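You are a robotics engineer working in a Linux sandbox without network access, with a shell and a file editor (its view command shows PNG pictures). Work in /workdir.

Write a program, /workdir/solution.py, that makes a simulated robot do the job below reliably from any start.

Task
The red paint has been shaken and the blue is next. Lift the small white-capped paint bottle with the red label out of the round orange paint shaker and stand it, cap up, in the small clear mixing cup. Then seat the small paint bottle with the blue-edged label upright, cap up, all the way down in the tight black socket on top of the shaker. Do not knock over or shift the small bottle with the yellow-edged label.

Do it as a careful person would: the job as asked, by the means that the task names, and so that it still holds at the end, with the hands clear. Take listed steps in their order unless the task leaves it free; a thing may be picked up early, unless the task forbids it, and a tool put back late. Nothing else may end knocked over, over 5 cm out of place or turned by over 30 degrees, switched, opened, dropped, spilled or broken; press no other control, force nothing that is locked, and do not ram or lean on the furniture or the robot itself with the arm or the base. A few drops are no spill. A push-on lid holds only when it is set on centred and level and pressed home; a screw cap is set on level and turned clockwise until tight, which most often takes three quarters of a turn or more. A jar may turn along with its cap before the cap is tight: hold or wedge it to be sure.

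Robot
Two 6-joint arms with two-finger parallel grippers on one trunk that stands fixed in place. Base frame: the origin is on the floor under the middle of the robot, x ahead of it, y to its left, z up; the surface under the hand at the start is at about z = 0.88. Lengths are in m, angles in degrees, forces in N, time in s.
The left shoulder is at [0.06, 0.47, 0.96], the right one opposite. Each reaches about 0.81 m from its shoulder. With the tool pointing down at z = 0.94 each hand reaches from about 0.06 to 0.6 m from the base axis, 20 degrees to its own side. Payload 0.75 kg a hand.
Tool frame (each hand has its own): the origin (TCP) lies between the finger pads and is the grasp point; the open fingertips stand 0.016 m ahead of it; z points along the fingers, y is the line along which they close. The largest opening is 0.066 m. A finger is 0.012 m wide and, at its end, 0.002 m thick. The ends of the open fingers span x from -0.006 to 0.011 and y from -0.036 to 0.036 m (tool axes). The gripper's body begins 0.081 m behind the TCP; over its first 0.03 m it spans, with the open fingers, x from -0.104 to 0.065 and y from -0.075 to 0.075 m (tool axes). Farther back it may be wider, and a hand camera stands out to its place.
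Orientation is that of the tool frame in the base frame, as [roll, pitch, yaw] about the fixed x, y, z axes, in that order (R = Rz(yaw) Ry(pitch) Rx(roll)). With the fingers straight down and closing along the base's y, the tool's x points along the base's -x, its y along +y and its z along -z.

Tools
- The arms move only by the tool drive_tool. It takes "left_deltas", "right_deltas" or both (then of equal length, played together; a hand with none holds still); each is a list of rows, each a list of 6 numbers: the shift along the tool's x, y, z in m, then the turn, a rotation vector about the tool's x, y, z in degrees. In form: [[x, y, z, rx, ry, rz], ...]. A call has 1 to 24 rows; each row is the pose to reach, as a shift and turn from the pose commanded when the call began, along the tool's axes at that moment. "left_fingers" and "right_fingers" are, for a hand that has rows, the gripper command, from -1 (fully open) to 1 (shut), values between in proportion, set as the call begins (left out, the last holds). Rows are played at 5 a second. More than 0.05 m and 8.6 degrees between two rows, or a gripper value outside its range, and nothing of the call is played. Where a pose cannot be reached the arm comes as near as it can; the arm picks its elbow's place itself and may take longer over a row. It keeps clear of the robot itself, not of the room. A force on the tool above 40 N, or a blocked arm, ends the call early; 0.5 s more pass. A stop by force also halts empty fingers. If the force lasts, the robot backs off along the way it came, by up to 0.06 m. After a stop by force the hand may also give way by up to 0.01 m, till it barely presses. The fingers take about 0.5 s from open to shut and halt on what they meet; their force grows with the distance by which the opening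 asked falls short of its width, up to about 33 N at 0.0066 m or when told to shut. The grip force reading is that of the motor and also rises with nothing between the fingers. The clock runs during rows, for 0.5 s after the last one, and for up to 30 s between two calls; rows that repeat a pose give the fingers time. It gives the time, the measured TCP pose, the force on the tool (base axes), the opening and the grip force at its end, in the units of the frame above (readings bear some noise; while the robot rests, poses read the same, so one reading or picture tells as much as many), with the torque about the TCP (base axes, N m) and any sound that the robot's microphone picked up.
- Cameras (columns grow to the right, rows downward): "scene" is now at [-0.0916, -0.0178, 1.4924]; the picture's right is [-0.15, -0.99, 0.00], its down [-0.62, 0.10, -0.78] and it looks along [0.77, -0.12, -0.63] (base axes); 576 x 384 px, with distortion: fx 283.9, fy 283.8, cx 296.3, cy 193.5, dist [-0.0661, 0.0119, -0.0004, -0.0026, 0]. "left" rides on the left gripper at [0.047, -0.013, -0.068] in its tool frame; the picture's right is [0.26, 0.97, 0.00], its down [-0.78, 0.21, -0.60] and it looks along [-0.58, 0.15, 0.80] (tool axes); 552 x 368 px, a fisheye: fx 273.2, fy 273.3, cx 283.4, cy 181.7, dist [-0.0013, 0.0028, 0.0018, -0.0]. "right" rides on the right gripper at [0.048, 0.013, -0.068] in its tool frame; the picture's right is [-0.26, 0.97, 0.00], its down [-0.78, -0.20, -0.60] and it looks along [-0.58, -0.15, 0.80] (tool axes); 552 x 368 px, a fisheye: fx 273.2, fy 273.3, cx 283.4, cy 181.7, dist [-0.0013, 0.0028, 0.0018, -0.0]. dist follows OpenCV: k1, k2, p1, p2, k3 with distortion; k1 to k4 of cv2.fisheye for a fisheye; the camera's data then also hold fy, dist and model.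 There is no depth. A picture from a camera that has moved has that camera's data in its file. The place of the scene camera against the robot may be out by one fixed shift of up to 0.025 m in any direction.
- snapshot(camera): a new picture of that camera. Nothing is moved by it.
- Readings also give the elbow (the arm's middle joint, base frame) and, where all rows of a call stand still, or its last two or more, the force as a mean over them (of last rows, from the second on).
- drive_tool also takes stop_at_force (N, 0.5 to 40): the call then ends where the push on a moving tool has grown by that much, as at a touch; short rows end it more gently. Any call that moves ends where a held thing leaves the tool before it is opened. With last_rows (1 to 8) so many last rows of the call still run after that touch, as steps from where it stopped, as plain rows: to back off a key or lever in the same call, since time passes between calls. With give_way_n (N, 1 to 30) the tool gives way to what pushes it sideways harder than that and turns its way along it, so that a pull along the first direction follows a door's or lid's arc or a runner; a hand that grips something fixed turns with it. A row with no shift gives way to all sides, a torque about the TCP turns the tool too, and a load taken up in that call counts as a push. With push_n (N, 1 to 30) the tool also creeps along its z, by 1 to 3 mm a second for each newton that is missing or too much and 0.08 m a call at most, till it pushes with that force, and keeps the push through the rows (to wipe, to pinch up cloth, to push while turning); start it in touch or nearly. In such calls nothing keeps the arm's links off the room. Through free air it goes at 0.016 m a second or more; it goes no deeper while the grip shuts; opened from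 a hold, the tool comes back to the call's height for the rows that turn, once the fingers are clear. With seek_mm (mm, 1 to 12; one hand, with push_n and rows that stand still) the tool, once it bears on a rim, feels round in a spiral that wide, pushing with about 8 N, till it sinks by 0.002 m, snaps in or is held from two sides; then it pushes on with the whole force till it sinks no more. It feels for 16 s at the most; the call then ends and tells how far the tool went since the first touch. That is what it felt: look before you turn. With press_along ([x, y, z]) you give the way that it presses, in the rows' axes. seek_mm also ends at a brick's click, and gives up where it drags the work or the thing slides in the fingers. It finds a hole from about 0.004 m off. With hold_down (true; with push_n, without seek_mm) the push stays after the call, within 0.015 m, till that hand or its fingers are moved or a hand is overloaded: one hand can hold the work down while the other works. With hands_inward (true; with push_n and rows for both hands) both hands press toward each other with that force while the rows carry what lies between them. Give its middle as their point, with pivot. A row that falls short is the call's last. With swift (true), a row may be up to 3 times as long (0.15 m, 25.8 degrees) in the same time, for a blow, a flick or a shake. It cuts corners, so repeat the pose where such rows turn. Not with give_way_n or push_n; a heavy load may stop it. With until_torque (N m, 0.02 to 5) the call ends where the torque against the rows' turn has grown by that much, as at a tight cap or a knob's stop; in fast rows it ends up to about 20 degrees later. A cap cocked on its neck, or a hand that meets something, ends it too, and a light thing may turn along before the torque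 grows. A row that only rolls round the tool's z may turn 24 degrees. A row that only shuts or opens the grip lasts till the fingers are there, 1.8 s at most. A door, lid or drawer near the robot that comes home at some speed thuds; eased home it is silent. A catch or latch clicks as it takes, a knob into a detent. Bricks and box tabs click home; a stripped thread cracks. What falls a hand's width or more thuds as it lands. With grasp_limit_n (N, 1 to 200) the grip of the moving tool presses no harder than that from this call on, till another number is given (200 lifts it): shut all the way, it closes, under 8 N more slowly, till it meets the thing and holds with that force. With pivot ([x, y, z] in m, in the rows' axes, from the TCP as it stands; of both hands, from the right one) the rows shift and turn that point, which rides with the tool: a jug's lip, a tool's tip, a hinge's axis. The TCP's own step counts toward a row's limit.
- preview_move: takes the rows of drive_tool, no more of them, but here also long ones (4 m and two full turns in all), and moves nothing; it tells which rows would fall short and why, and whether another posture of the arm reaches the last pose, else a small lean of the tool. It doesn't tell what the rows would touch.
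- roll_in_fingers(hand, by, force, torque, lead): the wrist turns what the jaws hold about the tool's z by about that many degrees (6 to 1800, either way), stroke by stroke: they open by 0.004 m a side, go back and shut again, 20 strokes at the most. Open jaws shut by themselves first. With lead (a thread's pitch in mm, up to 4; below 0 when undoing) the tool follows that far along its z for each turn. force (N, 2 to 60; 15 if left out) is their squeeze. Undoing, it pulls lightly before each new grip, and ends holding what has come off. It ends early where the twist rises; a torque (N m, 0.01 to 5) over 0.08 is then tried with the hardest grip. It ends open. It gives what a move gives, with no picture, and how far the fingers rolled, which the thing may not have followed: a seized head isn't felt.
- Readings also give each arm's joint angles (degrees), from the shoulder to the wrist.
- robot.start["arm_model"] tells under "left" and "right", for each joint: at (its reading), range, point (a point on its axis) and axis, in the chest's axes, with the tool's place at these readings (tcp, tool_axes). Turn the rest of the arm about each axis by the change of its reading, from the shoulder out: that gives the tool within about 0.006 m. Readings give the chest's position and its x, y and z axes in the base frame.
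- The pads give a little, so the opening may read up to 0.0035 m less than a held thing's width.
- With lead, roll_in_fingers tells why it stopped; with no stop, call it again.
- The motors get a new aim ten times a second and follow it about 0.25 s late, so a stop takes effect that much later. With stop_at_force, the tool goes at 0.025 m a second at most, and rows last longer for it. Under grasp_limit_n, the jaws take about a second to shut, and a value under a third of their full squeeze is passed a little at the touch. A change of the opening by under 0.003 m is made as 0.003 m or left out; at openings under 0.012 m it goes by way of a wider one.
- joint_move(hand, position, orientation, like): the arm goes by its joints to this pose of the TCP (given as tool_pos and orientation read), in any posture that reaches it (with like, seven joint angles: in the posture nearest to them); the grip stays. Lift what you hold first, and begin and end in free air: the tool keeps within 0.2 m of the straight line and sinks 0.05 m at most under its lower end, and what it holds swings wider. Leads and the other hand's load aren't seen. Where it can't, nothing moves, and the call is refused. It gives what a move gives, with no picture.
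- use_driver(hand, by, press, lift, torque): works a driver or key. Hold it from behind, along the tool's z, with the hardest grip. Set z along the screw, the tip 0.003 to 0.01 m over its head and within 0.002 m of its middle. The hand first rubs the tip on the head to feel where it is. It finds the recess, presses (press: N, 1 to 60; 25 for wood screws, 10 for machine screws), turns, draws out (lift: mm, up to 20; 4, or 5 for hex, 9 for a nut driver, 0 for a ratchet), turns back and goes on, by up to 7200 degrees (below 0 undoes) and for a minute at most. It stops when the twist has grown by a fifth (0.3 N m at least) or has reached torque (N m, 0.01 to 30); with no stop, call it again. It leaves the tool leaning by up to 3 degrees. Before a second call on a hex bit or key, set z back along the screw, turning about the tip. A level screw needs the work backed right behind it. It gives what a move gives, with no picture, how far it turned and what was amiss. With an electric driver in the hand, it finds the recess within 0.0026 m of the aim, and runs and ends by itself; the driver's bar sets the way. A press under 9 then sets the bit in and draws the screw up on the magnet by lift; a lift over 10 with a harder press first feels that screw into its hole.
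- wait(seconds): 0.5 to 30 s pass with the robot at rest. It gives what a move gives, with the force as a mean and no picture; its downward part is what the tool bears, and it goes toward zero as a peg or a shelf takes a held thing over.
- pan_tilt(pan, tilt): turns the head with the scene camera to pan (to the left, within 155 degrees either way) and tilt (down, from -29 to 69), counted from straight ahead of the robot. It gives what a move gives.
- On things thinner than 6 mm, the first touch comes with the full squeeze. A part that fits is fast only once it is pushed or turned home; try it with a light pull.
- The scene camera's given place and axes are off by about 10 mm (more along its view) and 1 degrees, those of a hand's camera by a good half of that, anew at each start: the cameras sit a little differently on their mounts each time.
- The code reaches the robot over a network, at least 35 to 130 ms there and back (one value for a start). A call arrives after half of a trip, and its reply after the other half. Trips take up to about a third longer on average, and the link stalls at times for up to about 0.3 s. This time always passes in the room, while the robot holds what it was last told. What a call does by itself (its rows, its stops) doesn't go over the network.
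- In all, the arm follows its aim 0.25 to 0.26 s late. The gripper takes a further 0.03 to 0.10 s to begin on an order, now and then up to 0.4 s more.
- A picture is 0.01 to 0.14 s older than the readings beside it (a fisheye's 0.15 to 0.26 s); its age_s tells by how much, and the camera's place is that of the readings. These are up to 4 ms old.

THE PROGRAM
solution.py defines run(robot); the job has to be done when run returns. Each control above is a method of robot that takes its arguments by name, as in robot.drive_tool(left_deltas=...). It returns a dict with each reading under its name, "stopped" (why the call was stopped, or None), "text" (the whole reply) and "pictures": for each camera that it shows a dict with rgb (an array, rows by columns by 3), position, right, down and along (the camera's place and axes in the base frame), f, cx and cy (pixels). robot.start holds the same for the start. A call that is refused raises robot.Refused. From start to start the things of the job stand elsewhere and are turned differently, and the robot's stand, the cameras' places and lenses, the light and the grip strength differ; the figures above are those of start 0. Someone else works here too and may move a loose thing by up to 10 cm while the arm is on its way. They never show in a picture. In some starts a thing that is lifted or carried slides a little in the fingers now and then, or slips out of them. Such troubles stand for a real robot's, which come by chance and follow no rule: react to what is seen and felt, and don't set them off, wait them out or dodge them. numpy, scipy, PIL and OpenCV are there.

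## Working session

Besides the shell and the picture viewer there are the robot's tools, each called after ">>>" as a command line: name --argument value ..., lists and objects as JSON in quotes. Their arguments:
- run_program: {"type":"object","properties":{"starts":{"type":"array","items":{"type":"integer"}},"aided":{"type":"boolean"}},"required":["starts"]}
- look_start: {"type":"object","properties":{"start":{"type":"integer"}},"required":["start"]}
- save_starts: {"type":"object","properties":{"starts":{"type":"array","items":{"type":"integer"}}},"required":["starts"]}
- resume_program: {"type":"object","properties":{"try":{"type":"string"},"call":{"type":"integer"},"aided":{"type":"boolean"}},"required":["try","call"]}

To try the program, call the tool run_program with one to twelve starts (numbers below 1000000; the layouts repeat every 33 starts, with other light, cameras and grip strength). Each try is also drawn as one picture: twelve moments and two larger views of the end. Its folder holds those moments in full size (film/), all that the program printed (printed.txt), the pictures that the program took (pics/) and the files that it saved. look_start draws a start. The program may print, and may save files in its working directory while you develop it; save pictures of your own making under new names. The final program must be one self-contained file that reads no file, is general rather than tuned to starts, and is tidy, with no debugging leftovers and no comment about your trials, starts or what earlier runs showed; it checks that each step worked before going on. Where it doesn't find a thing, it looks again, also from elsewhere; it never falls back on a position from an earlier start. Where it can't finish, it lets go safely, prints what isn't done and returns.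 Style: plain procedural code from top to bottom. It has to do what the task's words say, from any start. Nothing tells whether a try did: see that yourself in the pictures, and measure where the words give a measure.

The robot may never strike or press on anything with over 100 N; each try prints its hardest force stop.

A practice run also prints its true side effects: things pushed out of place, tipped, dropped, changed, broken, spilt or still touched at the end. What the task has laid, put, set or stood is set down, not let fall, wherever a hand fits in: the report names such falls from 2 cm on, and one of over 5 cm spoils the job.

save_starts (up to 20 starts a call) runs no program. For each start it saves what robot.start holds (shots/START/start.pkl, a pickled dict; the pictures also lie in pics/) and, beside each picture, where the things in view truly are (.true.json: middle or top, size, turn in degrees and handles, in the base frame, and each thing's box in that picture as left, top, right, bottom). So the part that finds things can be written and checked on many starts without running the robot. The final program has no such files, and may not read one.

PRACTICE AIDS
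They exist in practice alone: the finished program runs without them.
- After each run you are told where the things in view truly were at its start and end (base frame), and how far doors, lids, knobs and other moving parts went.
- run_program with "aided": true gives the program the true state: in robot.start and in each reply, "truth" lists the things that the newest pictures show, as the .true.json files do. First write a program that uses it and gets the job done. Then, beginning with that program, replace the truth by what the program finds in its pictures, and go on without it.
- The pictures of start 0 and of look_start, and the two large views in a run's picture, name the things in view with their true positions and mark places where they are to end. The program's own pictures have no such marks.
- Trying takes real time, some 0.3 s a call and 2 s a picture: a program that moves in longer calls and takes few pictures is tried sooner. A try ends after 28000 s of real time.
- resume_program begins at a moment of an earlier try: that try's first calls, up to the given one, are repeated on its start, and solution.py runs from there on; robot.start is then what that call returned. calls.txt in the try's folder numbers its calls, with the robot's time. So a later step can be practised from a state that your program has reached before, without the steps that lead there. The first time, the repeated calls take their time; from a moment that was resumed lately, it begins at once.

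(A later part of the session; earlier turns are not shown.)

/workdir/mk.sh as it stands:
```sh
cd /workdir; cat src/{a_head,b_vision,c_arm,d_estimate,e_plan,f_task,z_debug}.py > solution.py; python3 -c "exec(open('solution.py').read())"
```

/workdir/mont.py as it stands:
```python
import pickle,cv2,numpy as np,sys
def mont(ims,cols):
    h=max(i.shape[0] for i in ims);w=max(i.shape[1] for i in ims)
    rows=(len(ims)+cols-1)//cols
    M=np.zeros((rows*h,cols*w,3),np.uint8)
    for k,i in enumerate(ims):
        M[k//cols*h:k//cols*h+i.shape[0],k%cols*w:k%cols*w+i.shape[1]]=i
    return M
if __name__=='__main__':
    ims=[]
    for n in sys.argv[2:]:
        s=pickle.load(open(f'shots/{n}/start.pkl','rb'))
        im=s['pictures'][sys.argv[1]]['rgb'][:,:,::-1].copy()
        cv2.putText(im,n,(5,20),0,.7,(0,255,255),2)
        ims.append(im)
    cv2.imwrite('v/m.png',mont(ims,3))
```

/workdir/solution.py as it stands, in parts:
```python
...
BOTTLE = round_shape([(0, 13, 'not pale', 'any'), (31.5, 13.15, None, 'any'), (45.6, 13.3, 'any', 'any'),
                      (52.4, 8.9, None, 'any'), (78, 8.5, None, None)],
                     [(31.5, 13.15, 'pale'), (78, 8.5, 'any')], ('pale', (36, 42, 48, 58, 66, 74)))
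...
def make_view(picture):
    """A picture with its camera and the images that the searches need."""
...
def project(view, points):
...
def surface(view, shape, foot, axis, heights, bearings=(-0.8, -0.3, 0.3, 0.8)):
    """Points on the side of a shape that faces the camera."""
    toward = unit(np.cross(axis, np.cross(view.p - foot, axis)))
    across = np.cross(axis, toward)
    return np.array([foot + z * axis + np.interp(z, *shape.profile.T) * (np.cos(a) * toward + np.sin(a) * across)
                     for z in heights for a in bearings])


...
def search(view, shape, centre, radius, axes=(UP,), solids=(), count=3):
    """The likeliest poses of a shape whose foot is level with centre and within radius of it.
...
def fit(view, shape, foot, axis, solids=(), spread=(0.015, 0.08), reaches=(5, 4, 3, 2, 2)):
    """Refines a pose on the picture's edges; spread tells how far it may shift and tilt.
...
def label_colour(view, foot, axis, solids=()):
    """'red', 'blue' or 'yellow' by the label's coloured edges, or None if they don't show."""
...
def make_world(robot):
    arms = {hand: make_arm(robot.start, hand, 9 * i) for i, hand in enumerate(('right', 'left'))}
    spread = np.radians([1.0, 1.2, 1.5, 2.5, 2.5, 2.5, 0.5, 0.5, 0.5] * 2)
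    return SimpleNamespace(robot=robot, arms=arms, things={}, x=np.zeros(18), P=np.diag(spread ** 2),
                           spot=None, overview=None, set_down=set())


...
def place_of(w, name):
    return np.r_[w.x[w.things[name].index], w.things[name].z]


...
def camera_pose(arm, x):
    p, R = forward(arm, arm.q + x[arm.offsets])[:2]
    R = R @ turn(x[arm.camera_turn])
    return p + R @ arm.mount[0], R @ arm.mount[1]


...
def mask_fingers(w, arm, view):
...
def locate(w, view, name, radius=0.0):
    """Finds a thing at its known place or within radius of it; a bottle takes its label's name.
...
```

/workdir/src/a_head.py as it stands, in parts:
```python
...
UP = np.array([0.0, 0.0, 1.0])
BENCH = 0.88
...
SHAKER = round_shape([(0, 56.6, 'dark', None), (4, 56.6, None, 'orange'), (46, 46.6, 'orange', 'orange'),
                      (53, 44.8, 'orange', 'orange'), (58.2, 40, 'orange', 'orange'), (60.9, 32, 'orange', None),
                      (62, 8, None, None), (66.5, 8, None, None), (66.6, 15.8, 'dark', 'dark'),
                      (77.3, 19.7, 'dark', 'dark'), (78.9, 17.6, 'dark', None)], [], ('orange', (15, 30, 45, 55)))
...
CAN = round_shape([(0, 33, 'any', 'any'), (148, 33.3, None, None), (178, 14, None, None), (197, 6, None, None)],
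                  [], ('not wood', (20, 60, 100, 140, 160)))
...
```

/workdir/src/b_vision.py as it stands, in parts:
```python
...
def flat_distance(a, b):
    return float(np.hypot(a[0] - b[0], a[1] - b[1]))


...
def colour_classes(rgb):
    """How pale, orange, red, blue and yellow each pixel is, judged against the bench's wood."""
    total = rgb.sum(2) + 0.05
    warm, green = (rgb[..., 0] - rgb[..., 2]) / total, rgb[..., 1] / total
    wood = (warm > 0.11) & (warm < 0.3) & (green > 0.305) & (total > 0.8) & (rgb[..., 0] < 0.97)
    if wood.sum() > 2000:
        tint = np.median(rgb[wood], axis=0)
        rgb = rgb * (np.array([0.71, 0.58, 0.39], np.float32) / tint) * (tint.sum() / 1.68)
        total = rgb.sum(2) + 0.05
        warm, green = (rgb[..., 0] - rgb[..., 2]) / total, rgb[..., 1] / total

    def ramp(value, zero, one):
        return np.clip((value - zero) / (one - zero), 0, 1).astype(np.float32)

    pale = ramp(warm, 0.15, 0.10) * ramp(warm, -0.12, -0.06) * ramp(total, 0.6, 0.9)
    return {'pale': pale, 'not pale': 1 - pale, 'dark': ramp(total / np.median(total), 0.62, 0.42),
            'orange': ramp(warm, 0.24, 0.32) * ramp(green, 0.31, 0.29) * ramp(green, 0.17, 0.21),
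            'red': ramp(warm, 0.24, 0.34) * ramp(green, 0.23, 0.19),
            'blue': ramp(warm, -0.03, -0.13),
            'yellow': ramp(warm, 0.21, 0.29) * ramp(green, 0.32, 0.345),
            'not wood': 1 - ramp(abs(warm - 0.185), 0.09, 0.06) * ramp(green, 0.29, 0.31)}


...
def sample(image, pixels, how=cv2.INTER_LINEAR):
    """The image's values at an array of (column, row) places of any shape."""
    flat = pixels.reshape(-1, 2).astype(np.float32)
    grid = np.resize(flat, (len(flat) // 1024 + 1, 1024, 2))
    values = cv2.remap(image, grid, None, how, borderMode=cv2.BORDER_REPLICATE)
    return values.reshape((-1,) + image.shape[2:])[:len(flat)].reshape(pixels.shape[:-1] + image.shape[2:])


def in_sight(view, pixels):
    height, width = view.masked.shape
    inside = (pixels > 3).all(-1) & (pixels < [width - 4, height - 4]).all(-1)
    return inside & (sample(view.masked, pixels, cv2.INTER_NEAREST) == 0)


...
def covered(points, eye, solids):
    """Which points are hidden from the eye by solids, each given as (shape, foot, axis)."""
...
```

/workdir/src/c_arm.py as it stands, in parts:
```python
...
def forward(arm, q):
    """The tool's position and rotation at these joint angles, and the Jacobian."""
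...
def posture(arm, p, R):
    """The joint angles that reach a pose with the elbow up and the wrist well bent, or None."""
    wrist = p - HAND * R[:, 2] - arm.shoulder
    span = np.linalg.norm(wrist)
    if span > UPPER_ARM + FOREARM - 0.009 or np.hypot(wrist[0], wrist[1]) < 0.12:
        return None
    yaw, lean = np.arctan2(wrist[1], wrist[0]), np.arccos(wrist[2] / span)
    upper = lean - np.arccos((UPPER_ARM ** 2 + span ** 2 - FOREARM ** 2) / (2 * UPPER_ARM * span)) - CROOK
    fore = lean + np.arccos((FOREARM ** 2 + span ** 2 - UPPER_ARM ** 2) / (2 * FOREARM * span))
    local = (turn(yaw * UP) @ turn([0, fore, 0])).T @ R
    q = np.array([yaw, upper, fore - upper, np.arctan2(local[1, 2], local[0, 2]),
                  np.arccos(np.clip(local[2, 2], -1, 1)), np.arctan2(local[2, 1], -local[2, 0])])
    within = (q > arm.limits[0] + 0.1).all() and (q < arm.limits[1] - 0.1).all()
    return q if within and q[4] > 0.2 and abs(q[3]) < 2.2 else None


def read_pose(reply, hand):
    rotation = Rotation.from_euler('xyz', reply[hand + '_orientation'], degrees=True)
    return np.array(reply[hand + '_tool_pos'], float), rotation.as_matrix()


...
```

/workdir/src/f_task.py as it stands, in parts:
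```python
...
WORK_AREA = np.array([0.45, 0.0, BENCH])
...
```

```bash
cd /workdir && python3 - <<'E'
s=open('src/c_arm.py').read()
s=s.replace('''    within = (q > arm.limits[0]''','''    q[[0, 3, 5]] *= np.sign(arm.axes[0, 2])             # the left arm mirrors the right
    within = (q > arm.limits[0]''')
open('src/c_arm.py','w').write(s)
E
bash mk.sh && export OMP_NUM_THREADS=1 OPENBLAS_NUM_THREADS=1 && python3 - <<'E'
exec(open('solution.py').read())
import pickle
np.set_printoptions(suppress=True)
st,calls=pickle.load(open('runs/006_start3/calls.pkl','rb'))
class R: start=st
w=make_world(R)
for h,arm in list(w.arms.items())[1:]:
    print(np.degrees(arm.q).round(2), np.degrees(posture(arm,*read_pose(st,h))).round(2))
    for k in range(4):
        q=np.radians([30,30,70,0,60,0])+np.random.randn(6)*[.4,.2,.2,.7,.3,1]
        r=posture(arm,*forward(arm,q)[:2]); print(None if r is None else np.degrees(r-q).round(2))
E
```

```text
[ 60.74  25.62  38.54   0.01 116.54  60.59] [ 60.75  25.56  38.53  -0.04 116.58  60.63]
[ 0.02 -0.12  0.12  0.03  0.05  0.05]
[ 0.01 -0.09  0.06 -0.02 -0.01  0.05]
[ 0.02 -0.08  0.06 -0.04  0.02  0.05]
[ 0.   -0.13  0.13 -0.02 -0.03  0.07]
```

>>> run_program --starts '[0,3]' --aided true

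```text
start 0: the program ran to its end; ended at 199 s after 123 calls; force stops 7, the hardest at 40 N; side effects: former frame is still touched; picture: runs/007_start0/film.png
truly, at the start (base frame, m): paint bottle middle [0.48, -0.15, 0.988], turned 90.0 degrees; funnel cup top [0.346, -0.013, 0.884], turned -171.0 degrees; paint bottle middle [0.365, -0.15, 0.917], turned -90.0 degrees; vortex cup top [0.48, -0.15, 0.951], turned -90.0 degrees; paint bottle middle [0.365, -0.21, 0.917], turned -90.0 degrees; paint bottle cap middle [0.365, -0.21, 0.946], turned -90.0 degrees; paint bottle cap middle [0.365, -0.15, 0.946], turned -90.0 degrees; paint bottle cap middle [0.48, -0.15, 1.017], turned 90.0 degrees; soap mould pattern middle [0.39, -0.3, 0.891], turned -90.0 degrees; paint shaker cup middle [0.48, -0.15, 0.952], slid to -0.0 (shut 0.0, open 0.004); vacuum former power switch middle [0.431, -0.43, 0.93], turned to -9.0 degrees (shut -9.0, open 9.0); spray booth power switch middle [0.412, 0.205, 1.242], turned to -9.0 degrees (shut -9.0, open 9.0); paint shaker middle [0.48, -0.15, 0.911], turned -90.0 degrees; red paint can nozzle middle [0.45, 0.005, 1.07], slid to -0.0 (shut 0.0, open 0.003); desk sign blank middle [0.54, 0.4, 0.954], turned -90.0 degrees; vacuum former frame middle [0.525, -0.52, 0.999], slid to -0.0 (shut 0.0, open 0.195)
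truly, at the end (base frame, m): paint bottle middle [0.348, -0.011, 0.921], turned 109.0 degrees; funnel cup top [0.346, -0.013, 0.884], turned -171.0 degrees; paint bottle middle [0.365, -0.15, 0.917], turned -90.0 degrees; vortex cup top [0.48, -0.15, 0.951], turned -90.0 degrees; paint bottle middle [0.365, -0.21, 0.917], turned -90.0 degrees; paint shaker cord middle [0.757, -0.181, 0.892]; paint shaker plug middle [0.936, -0.21, 1.0], turned -90.0 degrees; art brush middle [0.795, -0.088, 1.006], turned -72.0 degrees; art brush middle [0.805, -0.082, 1.006], turned -40.0 degrees; vacuum former cord middle [0.819, -0.535, 0.907]; tall glass middle [0.788, -0.068, 0.955], turned -90.0 degrees; art brush middle [0.81, -0.065, 1.006], turned 8.0 degrees; art brush middle [0.803, -0.054, 1.004], turned 5.0 degrees; vacuum former middle [0.55, -0.507, 1.085], turned -81.0 degrees; spray booth power switch middle [0.412, 0.205, 1.242], turned to -9.0 degrees (shut -9.0, open 9.0); paint shaker cup middle [0.48, -0.15, 0.952], slid to -0.0 (shut 0.0, open 0.004)
truly, parts that move: paint shaker cup slides from 0 (shut) to 4 (open) mm: -0 at the start, -0 to 0.1 on the way, -0 at the end; vacuum former power switch turns from -9 (shut) to 9 (open) degrees: -9 at the start, -9 to -9 on the way, -9 at the end; spray booth power switch turns from -9 (shut) to 9 (open) degrees: -9 at the start, -9 to -9 on the way, -9 at the end; red paint can nozzle slides from 0 (shut) to 3 (open) mm: -0 at the start, -0 to -0 on the way, -0 at the end; vacuum former frame slides from 0 (shut) to 195 (open) mm: -0 at the start, -0 to -0 on the way, -0 at the end; primer can nozzle slides from 0 (shut) to 3 (open) mm: -0 at the start, -0 to -0 on the way, -0 at the end; paint shaker drive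 slides from -3 (shut) to 3 (open) mm: -0 at the start, -0 to -0 on the way, -0 at the end; vacuum former vacuum switch turns from -9 (shut) to 9 (open) degrees: -9 at the start, -9 to -9 on the way, -9 at the end
Setback: the arm was stopped: stopped in row 3 (right hand): the force on the tool passed its limit at 40 N (the readings are from after the stop); the commanded pose is now the measured one
Setback: the arm was stopped: stopped in row 3 (right hand): the force on the tool passed its limit at 40 N (the readings are from after the stop); the commanded pose is now the measured one
Setback: the arm was stopped: stopped in row 3 (right hand): the force on the tool passed its limit at 40 N (the readings are from after the stop); the commanded pose is now the measured one
Setback: the arm was stopped: stopped in row 3 (right hand): the force on the tool passed its limit at 40 N (the readings are from after the stop); the commanded pose is now the measured one
Setback: the arm was stopped: stopped in row 3 (right hand): the force on the tool passed its limit at 40 N (the readings are from after the stop); the commanded pose is now the measured one
Setback: the arm was stopped: stopped in row 3 (right hand): the force on the tool passed its limit at 40 N (the readings are from after the stop); the commanded pose is now the measured one
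Setback: the arm was stopped: stopped in row 3 (right hand): the force on the tool passed its limit at 40 N (the readings are from after the stop); the commanded pose is now the measured one
Not done: the blue bottle is not in the shaker.

start 3: the program ran to its end; ended at 545 s after 233 calls; force stops 2, the hardest at 40 N; side effects: former was pushed out of place; picture: runs/007_start3/film.png
truly, at the start (base frame, m): paint bottle middle [0.53, -0.05, 0.988], turned 90.0 degrees; funnel cup top [0.418, 0.109, 0.884], turned 53.0 degrees; paint bottle middle [0.415, -0.05, 0.917], turned -90.0 degrees; vortex cup top [0.53, -0.05, 0.951], turned -90.0 degrees; paint bottle middle [0.415, -0.11, 0.917], turned -90.0 degrees; red paint can nozzle middle [0.5, 0.105, 1.07], slid to -0.0 (shut 0.0, open 0.003); paint bottle cap middle [0.415, -0.11, 0.946], turned -90.0 degrees; paint bottle cap middle [0.415, -0.05, 0.946], turned -90.0 degrees; primer can nozzle middle [0.5, 0.19, 1.07], slid to -0.0 (shut 0.0, open 0.003); mixing cup middle [0.418, 0.109, 0.905], turned 53.0 degrees; red paint can middle [0.5, 0.105, 0.97], turned -90.0 degrees; paint bottle cap middle [0.53, -0.05, 1.017], turned 90.0 degrees; primer can middle [0.5, 0.19, 0.97], turned -90.0 degrees; spray booth power switch middle [0.463, 0.305, 1.242], turned to -9.0 degrees (shut -9.0, open 9.0); soap mould pattern middle [0.44, -0.2, 0.891], turned -90.0 degrees; paint shaker cup middle [0.53, -0.05, 0.952], slid to -0.0 (shut 0.0, open 0.004)
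truly, at the end (base frame, m): paint bottle middle [0.419, 0.111, 0.921], turned 107.0 degrees; funnel cup top [0.418, 0.109, 0.884], turned 53.0 degrees; paint bottle middle [0.415, -0.05, 0.917], turned -90.0 degrees; vortex cup top [0.53, -0.05, 0.951], turned -90.0 degrees; paint bottle middle [0.415, -0.11, 0.917], turned -90.0 degrees; vacuum former vacuum switch middle [0.571, -0.587, 0.93], turned to -9.0 degrees (shut -9.0, open 9.0); vacuum former frame middle [0.628, -0.47, 0.999], slid to -0.0 (shut 0.0, open 0.195); vacuum former clamp ring middle [0.663, -0.487, 1.006], turned to -0.0 degrees (shut 0.0, open 92.0); vacuum former middle [0.671, -0.455, 1.085], turned -70.0 degrees; vacuum former power switch middle [0.509, -0.418, 0.93], turned to -9.0 degrees (shut -9.0, open 9.0); spray booth power switch middle [0.463, 0.305, 1.242], turned to -9.0 degrees (shut -9.0, open 9.0); styrene sheet middle [0.672, -0.455, 1.29], turned -70.0 degrees; styrene sheet middle [0.674, -0.456, 1.291], turned -67.0 degrees; primer can nozzle middle [0.5, 0.19, 1.07], slid to -0.0 (shut 0.0, open 0.003); vacuum former cord middle [0.913, -0.442, 0.898]; primer can middle [0.5, 0.19, 0.97], turned -90.0 degrees
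truly, parts that move: red paint can nozzle slides from 0 (shut) to 3 (open) mm: -0 at the start, -0 to -0 on the way, -0 at the end; primer can nozzle slides from 0 (shut) to 3 (open) mm: -0 at the start, -0 to -0 on the way, -0 at the end; spray booth power switch turns from -9 (shut) to 9 (open) degrees: -9 at the start, -9 to -9 on the way, -9 at the end; paint shaker cup slides from 0 (shut) to 4 (open) mm: -0 at the start, -0 to 0.8 on the way, -0 at the end; vacuum former power switch turns from -9 (shut) to 9 (open) degrees: -9 at the start, -9 to -9 on the way, -9 at the end; paint shaker drive slides from -3 (shut) to 3 (open) mm: 0 at the start, 0 to 0 on the way, 0 at the end; vacuum former vacuum switch turns from -9 (shut) to 9 (open) degrees: -9 at the start, -9 to -9 on the way, -9 at the end; vacuum former frame slides from 0 (shut) to 195 (open) mm: -0 at the start, -0 to -0 on the way, -0 at the end
Setback: the blue bottle is nowhere to be seen
Setback: the arm was stopped: stopped in row 24 (right hand): the force on the tool passed its limit at 40 N (the readings are from after the stop); the commanded pose is now the measured one
Setback: the arm was stopped: stopped in row 4 (right hand): the arm was blocked (forearm on something outside); the commanded pose is now the measured one
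Setback: the arm was stopped: stopped in row 5 (right hand): the arm was blocked (forearm on something outside); the commanded pose is now the measured one
Setback: the arm was stopped: stopped in row 5 (right hand): the arm was blocked (forearm on something outside); the commanded pose is now the measured one
Setback: the arm was stopped: stopped in row 5 (right hand): the arm was blocked (forearm on something outside); the commanded pose is now the measured one
Setback: the arm was stopped: stopped in row 6 (right hand): the force on the tool passed its limit at 40 N (the readings are from after the stop); the commanded pose is now the measured one
Not done: the blue bottle is not in the shaker.
```

```bash
cd /workdir && grep -v '^cand \|^absorb\|^direct' runs/007_start0/notes.txt | cut -c1-210 | head -80
```

```text
candidate 0.81 [ 0.381 -0.217  0.88 ] [0. 0. 1.]
candidate 0.78 [ 0.381 -0.155  0.88 ] [0. 0. 1.]
candidate 0.55 [ 0.232 -0.191  0.88 ] [0. 0. 1.]
candidate 0.53 [ 0.36 -0.15  0.88] [0. 0. 1.]
travel right [ 0.368 -0.171  1.16 ] lack 0.000 12
VIEW 1 ['shaker', 'red', 'can 1', 'cup', 'bottle 30', 'bottle 32'] off [ 0.   0.3 -0.3 -1.6  0.1 -0.1]
travel right [ 0.32  -0.172  1.107] lack 0.000 14
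VIEW 2 ['shaker', 'can 0', 'can 2', 'red', 'can 1', 'cup', 'bottle 30', 'bottle 32'] off [ 0.3  0.3  0.  -1.4 -0.2 -0.3]
travel right [ 0.321 -0.066  1.053] lack 0.000 8
VIEW 3 ['shaker', 'can 0', 'can 2', 'red', 'can 1', 'cup'] off [ 0.   0.1  0.4 -1.4 -0.6 -0.8]
travel right [ 0.436 -0.191  1.124] lack 0.000 8
VIEW 4 ['shaker', 'can 0', 'can 2', 'red', 'can 1', 'cup'] off [ 0.1 -0.   0.4 -1.3 -0.7 -1. ]
## plan right red cup cost 0.0 (63.0, 0.0)
## plan left red cup cost inf None
travel right [ 0.459 -0.173  1.082] lack 0.000 5
VIEW 5 ['shaker', 'can 0', 'red', 'can 1'] off [ 0.  -0.   0.4 -1.3 -0.7 -1.1]
VIEW 6 ['shaker', 'can 0', 'red', 'can 1'] off [-0.  -0.   0.5 -1.2 -0.8 -1.3]
VIEW 7 ['shaker', 'can 0', 'red', 'can 1'] off [-0.1 -0.1  0.6 -1.2 -0.8 -1.3]
## pick red miss [ 0.5 -0.2  0.5] gap 0.0156 shifted [-0.1  0.3  0.2]
VIEW 8 ['shaker', 'can 1'] off [-0.  -0.1  0.6 -1.2 -0.8 -1.3]
## held [38.4 -0.7 71.4] d [ 5.5 -0.4 11.1] [63.   0.4] q [0.43 0.9  0.9  0.9  0.91] world [ 0.4826 -0.1559  0.976 ] [-0.4  0.2] TRUE [0.479, -0.151, 1.014] tilt 0
travel right [ 0.373 -0.065  1.039] lack 0.000 8
VIEW 9 ['shaker', 'cup', 'can 0', 'can 1'] off [-0.  -0.1  0.6 -1.2 -0.8 -1.3]
## held [38.  -0.8 71.3] d [-0.4 -0.1 -0. ] [63.7  0.7] q [0.87] world [ 0.3699 -0.068   0.9551] [0.  0.2] TRUE [0.366, -0.063, 0.992] tilt 1
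travel right [ 0.352 -0.015  1.039] lack 0.000 6
VIEW 10 ['shaker', 'cup', 'can 1'] off [-0.  -0.   0.6 -1.1 -0.7 -1.3]
## held [38.  -1.  71.5] d [ 0.  -0.2  0.2] [63.6  0.8] q [0.95] world [ 0.3515 -0.0188  0.9583] [-0.4  0.5] TRUE [0.347, -0.014, 0.995] tilt 1
## stage cup 0.074 miss [0.3 0.3 0.4] True
VIEW 11 ['shaker', 'cup', 'can 1'] off [-0.1 -0.   0.7 -1.1 -0.7 -1.3]
## held [38.  -0.9 71.5] d [-0.   0.1 -0. ] [63.6  0.7] q [0.91] world [ 0.3508 -0.0189  0.9338] [-0. -0.] TRUE [0.347, -0.014, 0.97] tilt 1
## stage cup 0.05 miss [-0.8  1.4  0.2] True
VIEW 12 ['shaker', 'cup', 'can 1'] off [-0.1 -0.1  0.7 -1.1 -0.7 -1.4]
## held [38.2 -0.9 71.5] d [ 0.2 -0.   0. ] [63.3  0.7] q [0.88] world [ 0.3512 -0.0202  0.9036] [-0.   0.6] TRUE [0.347, -0.016, 0.94] tilt 1
## stage cup 0.02 miss [-0.7  0.3  3. ] True
## down -0.001 [ 0.2 -0.5  0.8] [-1.2, 3.1, 5.8]
## down 0.001 [1.3 1.1 0.7] [5.4, 8.7, 4.9]
## down 0.003 [2.2 2.7 0.4] [1.5, 3.7, 8.3]
VIEW 13 ['shaker', 'cup', 'can 1'] off [-0.1 -0.1  0.8 -1.1 -0.7 -1.4]
## held [39.2 -0.5 71.6] d [1.  0.4 0.1] [61.2  0.1] q [0.77 0.73 0.73 0.73 0.71] world [ 0.3511 -0.0161  0.8838] [1.4 0.9] TRUE [0.348, -0.011, 0.921] tilt 0
travel right [ 0.344 -0.063  1.029] lack 0.000 6
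VIEW 14 ['shaker', 'can 2', 'can 0', 'cup', 'can 1', 'red'] off [-0.1 -0.1  0.8 -1.2 -0.9 -1.3]
## verify red [ 2.6  2.7 -0.8] [ 2.6  2.7 -0.8] [-0.2 -0.5] TRUE [0.348, -0.011, 0.921] tilt 0
travel right [ 0.312 -0.042  1.028] lack 0.000 10
VIEW 15 ['shaker', 'yellow', 'yellow', 'can 0', 'cup', 'can 1', 'red'] off [ 0.  -0.1  0.9 -1.2 -1.  -1.2]
## verify red [2.  1.5 0.7] [2.  1.5 0.7] [-0.5 -0.4] TRUE [0.348, -0.011, 0.921] tilt 0
travel right [ 0.436 -0.19   1.053] lack 0.000 11
VIEW 16 ['shaker', 'can 2', 'can 0', 'cup', 'can 1', 'red'] off [-0.  -0.2  0.7 -1.1 -1.1 -1.3]
travel right [ 0.201 -0.241  1.053] lack 0.000 18
VIEW 17 ['shaker', 'yellow', 'can 2', 'can 0', 'cup', 'can 1', 'red'] off [ 0.   0.1  0.5 -1.1 -0.9 -1.3]
travel right [ 0.179 -0.218  1.053] lack 0.000 10
VIEW 18 ['shaker', 'yellow', 'can 1'] off [ 0.1  0.   0.5 -1.3 -0.9 -1.3]
travel right [ 0.232 -0.25   1.053] lack 0.000 18
VIEW 19 ['shaker', 'can 2', 'can 0', 'cup', 'yellow', 'red'] off [ 0.1  0.1  0.2 -1.4 -0.8 -1. ]
travel right [ 0.24  -0.249  1.15 ] lack 0.000 18
travel right [ 0.25 -0.41  1.15] lack 0.000 14
candidate 0.78 [ 0.367 -0.221  0.88 ] [0. 0. 1.]
candidate 0.77 [ 0.353 -0.215  0.893] [ 0.92 -0.38  0.  ]
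candidate 0.76 [ 0.353 -0.149  0.893] [ 0.92 -0.38  0.  ]
candidate 0.76 [ 0.367 -0.159  0.88 ] [0. 0. 1.]
candidate 0.71 [0.718 0.13  0.893] [-0.92 -0.38  0.  ]
candidate 0.63 [ 0.961 -0.296  0.893] [-0. -1.  0.]
candidate 0.58 [ 0.351 -0.016  0.88 ] [0. 0. 1.]
candidate 0.54 [ 0.976 -0.082  0.88 ] [0. 0. 1.]
travel right [ 0.342 -0.203  1.031] lack 0.000 14
VIEW 20 ['shaker', 'can 1', 'cup', 'yellow'] off [ 0.   0.2  0.2 -1.3 -0.7 -1.1]
travel right [ 0.327 -0.174  1.031] lack 0.000 8
VIEW 21 ['shaker', 'can 0', 'can 1', 'cup', 'yellow', 'red'] off [ 0.   0.2  0.3 -1.4 -0.9 -1.1]
travel right [ 0.37  -0.219  1.031] lack 0.000 15
VIEW 22 ['shaker', 'can 2', 'can 0', 'can 1', 'cup', 'yellow'] off [-0.   0.1  0.2 -1.2 -0.8 -1.4]
travel right [ 0.619 -0.125  1.059] lack 0.000 23
VIEW 23 ['can 0', 'can 1'] off [-0.5  0.2  0.3 -1.2 -1.2 -1.2]
travel right [ 0.786 -0.358  1.007] lack 0.000 13
VIEW 24 [] off [-0.5  0.2  0.3 -1.2 -1.2 -1.2]
travel right [ 0.319 -0.066  1.053] lack 0.000 28
## CALL 98 drive_tool 174.5 stopped in row 3 (right hand): the force on the tool passed its limit at 40 N (the readings are from after the stop); the commanded pose is now the measured one ['stops so far: 1, th
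## CALL 99 joint_move 175.3 None ['stops so far: 1, the hardest at 40 N']
## TROUBLE the arm was stopped: stopped in row 3 (right hand): the force on the tool passed its limit at 40 N (the readings are from after the stop); the commanded pose is now the measured one
## CALL 100 drive_tool 176.3 None ['stops so far: 1, the hardest at 40 N']
## CALL 101 drive_tool 177.2 None ['stops so far: 1, the hardest at 40 N']
travel right [ 0.437 -0.19   1.053] lack 0.000 21
```

View /workdir/runs/007_start0/film.png

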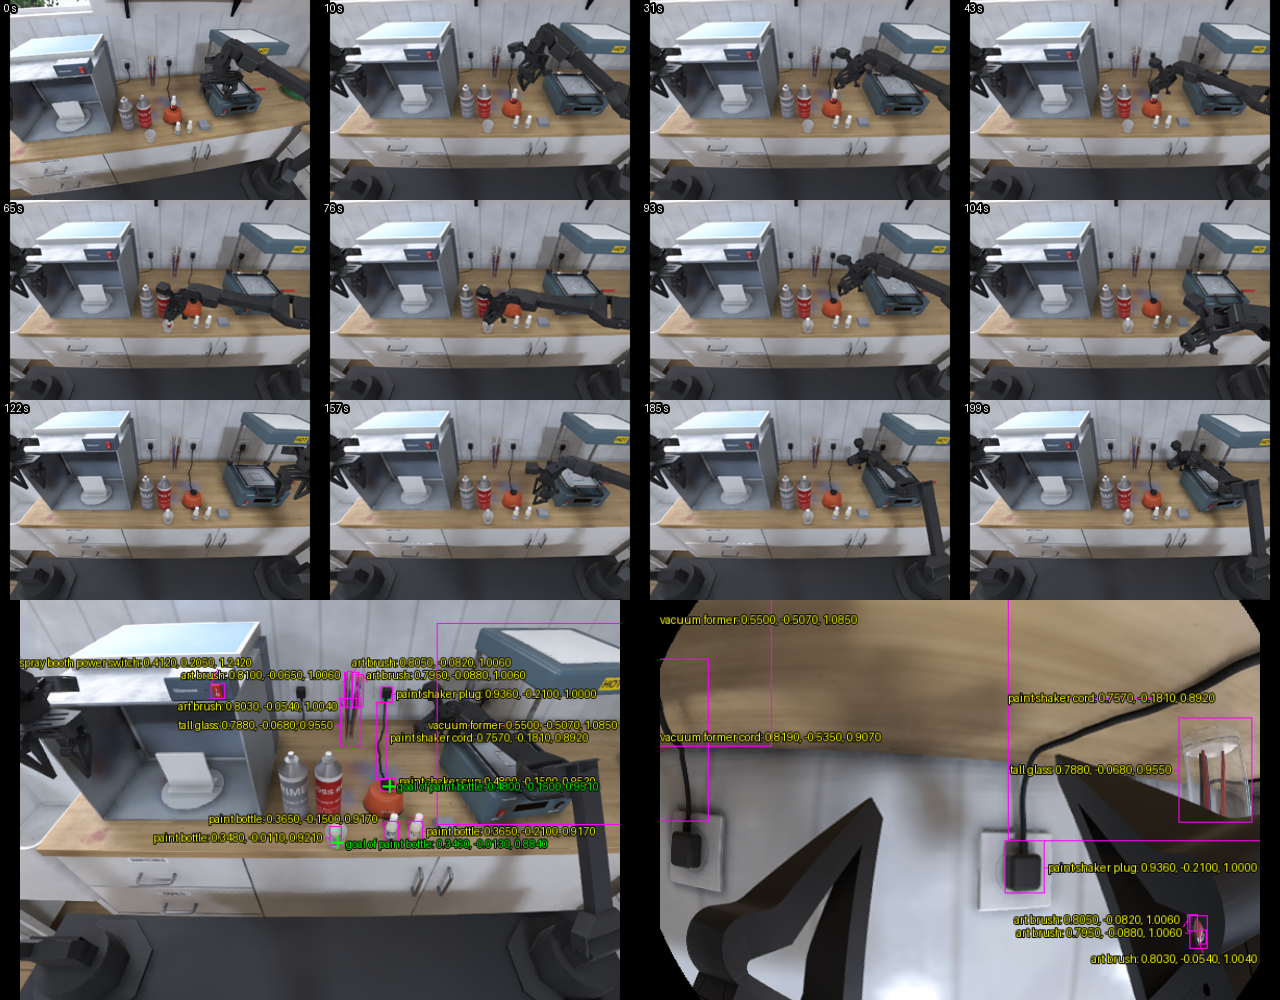

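```bash
cd /workdir && cat > lv.py <<'E'
import pickle,sys,copy,numpy as np,cv2
exec(open('solution.py').read())
np.set_printoptions(suppress=True,linewidth=200)
def load(run):
    return pickle.load(open(f'runs/{run}/views.pkl','rb'))
def restore(rec):
    s=copy.deepcopy(rec['w'])
    w=SimpleNamespace(x=s['x'],P=s['P'],arms={},things={},spot=None,set_down=set())
    for h,a in s['arms'].items():
        a['held']=a['held'] and SimpleNamespace(**a['held']); w.arms[h]=SimpleNamespace(**a)
    for n,t in s['things'].items():
        t['shape']=globals()[t['shape']]; w.things[n]=SimpleNamespace(**t)
    arm=w.arms[rec['hand']]
    view=make_view(rec['pic']); view.arm=arm; view.p,view.R=camera_pose(arm,w.x); mask_fingers(w,arm,view)
    return w,view
E
export OMP_NUM_THREADS=1 OPENBLAS_NUM_THREADS=1; cat > t2.py <<'E'
from lv import *
from mont import mont
ims=[]
for run,ns in (('007_start0',(1,2,15,17,21)),('007_start3',(1,2,15,16,17))):
  V=load(run)
  for n in ns:
    w,view=restore(V[n-1])
    for name in sorted(w.things,key=lambda n:n!='shaker'): 
        if name in w.things and w.things[name].shape is not BOTTLE: locate(w,view,name)
    c=place_of(w,'shaker')+[-.115,-.03,0]
    for score,foot,axis in search(view,BOTTLE,c,.05,count=2):
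        s=fit(view,BOTTLE,foot,axis)
        if not s or s.quality<.6: continue
        uv=project(view,s.foot+.02*s.axis).astype(int)
        im=cv2.getRectSubPix(view.lens['rgb'],(60,60),tuple(map(float,uv)))[:,:,::-1]
        im=cv2.resize(im,None,fx=4,fy=4,interpolation=cv2.INTER_CUBIC)
        for hs in ((0.002,),(0.0297,)):
            for u in project(view,surface(view,BOTTLE,s.foot,s.axis,hs,np.linspace(-.9,.9,5))):
                cv2.circle(im,tuple(((u-uv+30)*4).astype(int).tolist()),1,(0,255,0),-1)
        cv2.putText(im,'%d %s %s'%(n,'B' if abs(foot[1]-c[1]-.03)<.03 else 'Y',label_colour(view,s.foot,s.axis)),(2,14),0,.5,(0,255,255),1)
        ims.append(im)
cv2.imwrite('v/m.png',mont(ims,6))
E
python3 t2.py
```

```text
(no output)
```

View /workdir/v/m.png

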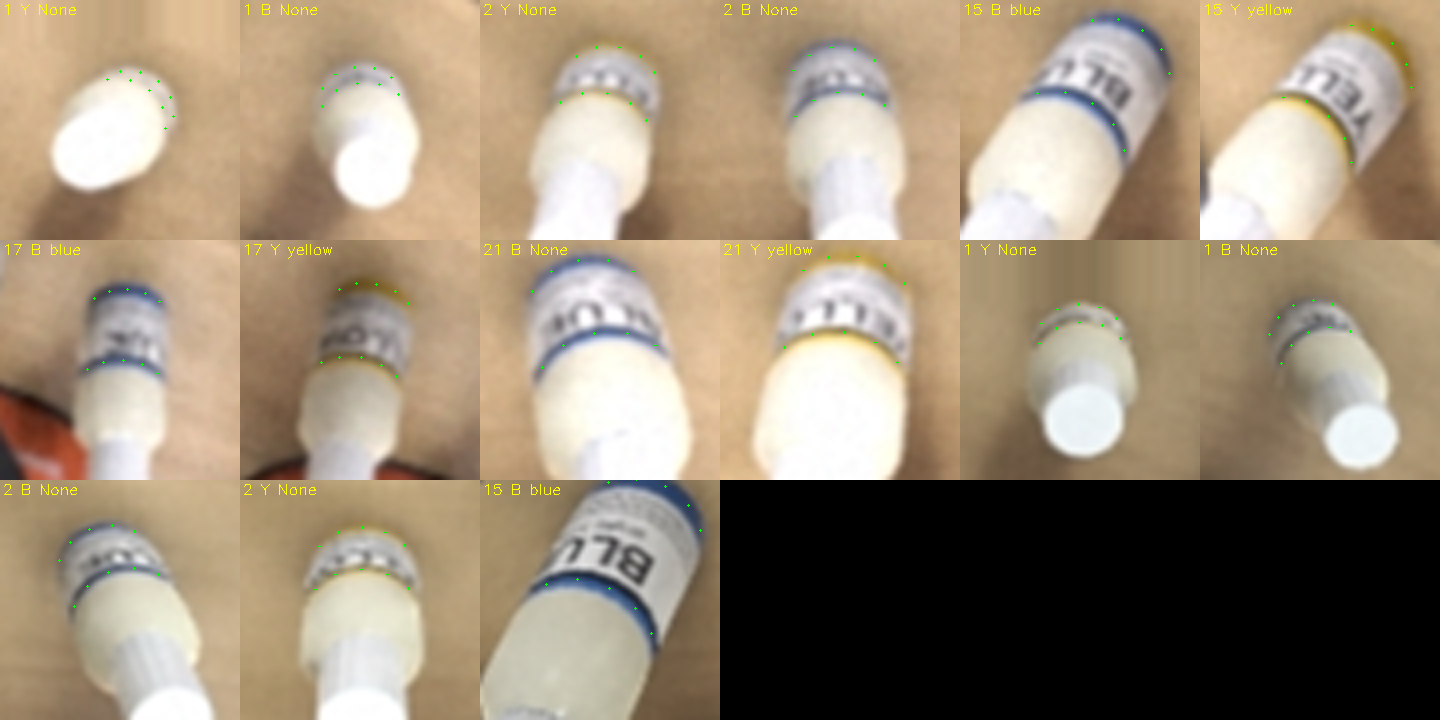

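```bash
cd /workdir && sed -n '/^VIEW 14/,/^VIEW 15/p;/^VIEW 20/,/^VIEW 21/p' runs/007_start0/notes.txt | cut -c1-170;  grep -v '^cand \|^absorb\|^direct\|^travel' runs/007_start3/notes.txt | cut -c1-190 | sed -n '1,48p'
```

```text
VIEW 14 ['shaker', 'can 2', 'can 0', 'cup', 'can 1', 'red'] off [-0.1 -0.1  0.8 -1.2 -0.9 -1.3]
## verify red [ 2.6  2.7 -0.8] [ 2.6  2.7 -0.8] [-0.2 -0.5] TRUE [0.348, -0.011, 0.921] tilt 0
travel right [ 0.312 -0.042  1.028] lack 0.000 10
direct shaker (np.float64(0.93), np.float64(0.96))
absorb shaker chi 1.8 q 0.93 seen 0.96 d 0.30 [ 2.2 -1.6 -0.  -0.   0.7]
direct bottle 30 (np.float64(0.87), np.float64(0.95))
absorb bottle 30 chi 1.6 q 0.87 seen 0.95 d 0.24 [-0.9  1.3  1.4 -0.9 -0.7]
direct bottle 32 (np.float64(0.86), np.float64(0.95))
absorb bottle 32 chi 1.6 q 0.86 seen 0.95 d 0.24 [-1.1  1.4  1.4 -0.8 -0.8]
direct can 2 None
direct can 0 (np.float64(0.9), np.float64(1.0))
absorb can 0 chi 8.7 q 0.90 seen 1.00 d 0.30 [-3.4 -7.3  8.9 -0.7  1.2]
direct cup (np.float64(0.97), np.float64(0.93))
absorb cup chi 0.5 q 0.97 seen 0.93 d 0.20 [ 0.8  0.5 -0.7 -0.2  0.2]
direct can 1 (np.float64(0.91), np.float64(0.93))
absorb can 1 chi 4.4 q 0.91 seen 0.93 d 0.27 [-1.7 -1.8  7.6 -0.   0.4]
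direct red (np.float64(0.89), np.float64(0.47))
VIEW 15 ['shaker', 'yellow', 'yellow', 'can 0', 'cup', 'can 1', 'red'] off [ 0.  -0.1  0.9 -1.2 -1.  -1.2]
VIEW 20 ['shaker', 'can 1', 'cup', 'yellow'] off [ 0.   0.2  0.2 -1.3 -0.7 -1.1]
travel right [ 0.327 -0.174  1.031] lack 0.000 8
direct shaker (np.float64(0.92), np.float64(0.95))
absorb shaker chi 1.2 q 0.92 seen 0.95 d 0.28 [1.  0.2 0.1 0.  0.6]
direct can 2 None
direct can 0 (np.float64(0.88), np.float64(0.44))
absorb can 0 chi 0.7 q 0.88 seen 0.44 d 0.37 [-1.  -1.6 -2.1  0.3  0. ]
direct can 1 (np.float64(0.8), np.float64(0.49))
cand can 1 0.0 score 0.59 [0.462 0.008 0.88 ] 1.0 False
absorb can 1 chi 5.4 q 1.00 seen 0.44 d 0.31 [-2.9 -2.4  9.7  0.4 -0.3]
direct cup (np.float64(0.96), np.float64(0.93))
absorb cup chi 0.2 q 0.96 seen 0.93 d 0.24 [ 0.4  1.  -0.8 -0.  -0. ]
direct yellow (np.float64(0.87), np.float64(1.0))
absorb yellow chi 0.8 q 0.87 seen 1.00 d 0.20 [-1.1  0.3  1.5 -0.3 -0.3]
direct red (np.float64(0.87), np.float64(0.46))
cand bottle 38 0.0 score 0.34 [ 0.367 -0.202  0.893] 0.39 None
cand bottle 38 0.0 score 0.27 [ 0.331 -0.202  0.893] None None
cand bottle 38 0.0 score 0.26 [ 0.389 -0.137  0.893] None None
cand bottle 42 0.0 score 0.58 [ 0.932 -0.289  0.893] 0.42 None
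cand bottle 42 0.0 score 0.58 [ 0.936 -0.334  0.893] 0.48 None
cand bottle 42 0.0 score 0.55 [ 0.945 -0.303  0.893] 0.24 None
VIEW 21 ['shaker', 'can 0', 'can 1', 'cup', 'yellow', 'red'] off [ 0.   0.2  0.3 -1.4 -0.9 -1.1]
candidate 0.75 [ 0.436 -0.076  0.88 ] [0. 0. 1.]
candidate 0.68 [ 0.436 -0.138  0.88 ] [0. 0. 1.]
candidate 0.55 [ 0.244 -0.19   0.88 ] [0. 0. 1.]
candidate 0.54 [ 0.663 -0.086  0.88 ] [0. 0. 1.]
VIEW 1 ['shaker', 'red', 'can 0', 'bottle 28', 'bottle 30'] off [-0.7  0.1 -0.3  3.1 -2.   1.9]
VIEW 2 ['shaker', 'cup', 'red', 'bottle 28', 'bottle 30'] off [-0.8  0.1 -0.3  3.1 -2.2  2.6]
VIEW 3 ['shaker', 'can 0', 'cup', 'red'] off [-0.7 -0.  -0.2  3.  -2.3  2.7]
VIEW 4 ['shaker', 'can 0', 'cup', 'red'] off [-0.7  0.  -0.1  3.  -2.4  2.8]
## plan right red cup cost 0.7 (48.0, 0.0)
## plan left red cup cost 1.7 (40.0, 0.0)
VIEW 5 ['shaker', 'can 0', 'red'] off [-0.7  0.1 -0.2  3.1 -2.4  2.7]
VIEW 6 ['shaker', 'can 0', 'red'] off [-0.7  0.1 -0.1  3.1 -2.5  2.6]
VIEW 7 ['shaker', 'can 0', 'red'] off [-0.7  0.1 -0.1  3.2 -2.5  2.6]
## pick red miss [ 0.3 -0.1  1.4] gap 0.0156 shifted [0.2 0.1 0.4]
VIEW 8 ['can 0'] off [-0.7  0.1 -0.1  3.2 -2.5  2.6]
## held [46.7 -0.1 49.3] d [0.9 0.5 1. ] [47.1  0.1] q [0.9] world [ 0.5361 -0.0433  0.9828] [ 1. -0.] TRUE [0.529, -0.049, 1.02] tilt 1
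VIEW 9 ['shaker', 'cup'] off [-0.7  0.  -0.1  3.1 -2.5  2.7]
## held [46.8 -0.1 49.3] d [ 0.1 -0.1  0. ] [47.   0.2] q [1.03] world [0.4302 0.0384 0.9116] [ 0.5 -0. ] TRUE [0.424, 0.033, 0.949] tilt 1
VIEW 10 ['can 0'] off [-0.7 -0.1  0.   3.1 -2.8  2.6]
## held [46.8 -0.1 49.4] d [-0.  0.  0.] [47.1  0.2] q [1.01] world [0.4257 0.1131 0.958 ] [-0.1  0.3] TRUE [0.419, 0.107, 0.993] tilt 0
## stage cup 0.074 miss [-1.5  0.   0. ] False
VIEW 11 ['can 0'] off [-0.7 -0.2  0.1  3.  -2.8  2.6]
## held [47.   0.2 49.2] d [ 0.2  0.3 -0.2] [46.8 -0.1] q [0.98] world [0.4232 0.1122 0.9252] [1.2 0.7] TRUE [0.418, 0.107, 0.96] tilt 1
## stage cup 0.05 miss [ 0.6 -0.2  2.1] False
VIEW 12 ['cup', 'can 0'] off [-0.7 -0.1  0.2  3.  -2.7  2.7]
## held [47.1  0.3 49.1] d [ 0.1  0.2 -0.1] [46.5 -0.3] q [0.98] world [0.4245 0.1117 0.9039] [0.4 0.1] TRUE [0.418, 0.107, 0.941] tilt 1
## stage cup 0.02 miss [0.2 1.4 0.1] True
## down -0.001 [ 0.9 -0.5  0.9] [-3.0, -4.0, 3.3]
## down 0.001 [-0.1  0.6  0.3] [-14.3, -24.0, -2.6]
## down 0.003 [0.8 1.6 0.2] [4.9, 9.2, 8.8]
VIEW 13 ['cup', 'can 0'] off [-0.8 -0.2  0.3  3.  -2.6  2.7]
## held [47.1  0.  49. ] d [ 0.  -0.3 -0.2] [46.8  0.3] q [0.78 0.7  0.71 0.73 0.74] world [0.4259 0.114  0.8844] [-0.8 -0.4] TRUE [0.419, 0.11, 0.921] tilt 1
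VIEW 14 ['can 1', 'cup', 'can 0'] off [-0.9 -0.1  0.2  3.1 -2.7  2.6]
VIEW 15 ['shaker', 'cup', 'can 0', 'red'] off [-0.9 -0.1  0.1  2.9 -2.5  2.7]
## verify red [ 0.6  2.2 -0.7] [ 0.6  2.2 -0.7] [1.1 0.3] TRUE [0.419, 0.111, 0.921] tilt 0
VIEW 16 ['shaker', 'cup', 'can 0'] off [-0.9 -0.1  0.2  3.  -2.4  2.9]
VIEW 17 ['shaker', 'cup', 'can 0'] off [-0.9 -0.1  0.2  3.  -2.4  2.8]
VIEW 18 ['shaker', 'yellow', 'yellow', 'can 1', 'cup', 'can 0', 'red'] off [-0.7  0.1 -0.2  3.  -2.2  2.6]
VIEW 19 ['shaker', 'yellow', 'can 0'] off [-0.7  0.1 -0.2  2.9 -2.1  2.5]
VIEW 20 ['can 1', 'cup', 'can 0'] off [-0.8 -0.  -0.1  3.1 -2.1  2.7]
candidate 0.75 [ 0.416 -0.044  0.88 ] [0. 0. 1.]
candidate 0.71 [ 0.416 -0.112  0.88 ] [0. 0. 1.]
candidate 0.69 [ 0.505 -0.419  0.893] [-0. -1.  0.]
candidate 0.66 [ 0.407 -0.111  0.893] [ 0.98 -0.2   0.  ]
candidate 0.66 [ 0.407 -0.039  0.893] [ 0.98 -0.2   0.  ]
candidate 0.65 [ 0.505 -0.44   0.893] [-0. -1.  0.]
candidate 0.53 [ 0.224 -0.158  0.88 ] [0. 0. 1.]
candidate 0.53 [ 0.245 -0.106  0.88 ] [0. 0. 1.]
```

```bash
cd /workdir && cat > t3.py <<'E'
from lv import *
from mont import mont
import os,json
MAP_X, MAP_Y = np.arange(0.1, 1.0, 0.01), np.arange(-0.7, 0.7, 0.01)
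ims=[]
for n in [0,1,2,3,4,6,7,8,9,10,13,17]:
    st=pickle.load(open(f'shots/{n}/start.pkl','rb'))
    view=make_view(st['pictures']['scene'])
    sh=search(view,SHAKER,WORK_AREA,.45,count=1)[0][1]
    solids=[(SHAKER,sh,UP),(BOTTLE,sh+[0,0,.071],UP)]
    for score,foot,_ in search(view,CAN,sh,.35,solids=solids,count=4):
        seen=fit(view,CAN,foot,UP,solids) if score>.45 else None
        if seen and seen.quality>.5 and all(flat_distance(foot,s[1])>.06 for s in solids): solids.append((CAN,foot,UP))
    places=np.stack(np.meshgrid(MAP_X,MAP_Y,[BENCH],indexing='ij'),-1)[:,:,0]
    pixels=project(view,places)
    bare=(sample(view.colours['not wood'],pixels)<.5)&in_sight(view,pixels)
    behind=covered(places.reshape(-1,3),view.p,solids).reshape(bare.shape)
    near=abs(MAP_Y-sh[1])<.25
    front=MAP_X[(MAP_X<sh[0]-.08)&(bare[:,near].mean(1)<.25)].max()
    taken=(~bare&~behind&(MAP_X[:,None]>front+.03)).astype(np.uint8)
    big=cv2.morphologyEx(taken,cv2.MORPH_OPEN,cv2.getStructuringElement(cv2.MORPH_ELLIPSE,(11,11)))
    im=sample(view.lens['rgb'],pixels)[:,:,::-1].copy()
    im[big>0]=im[big>0]*.5+np.array([0,0,127])
    im[(taken>0)&(big==0)]=im[(taken>0)&(big==0)]*.5+np.array([127,0,0])
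    im[abs(MAP_X-front)<.001]=(0,255,0)
    im=cv2.resize(im[::-1,::-1],None,fx=3,fy=3,interpolation=cv2.INTER_NEAREST)
    cv2.putText(im,'%d %.2f'%(n,sh[0]-front),(2,14),0,.5,(0,255,255),1); ims.append(im)
cv2.imwrite('v/m.png',mont(ims,4))
E
export OMP_NUM_THREADS=1 OPENBLAS_NUM_THREADS=1; python3 t3.py
```

```text
(no output)
```

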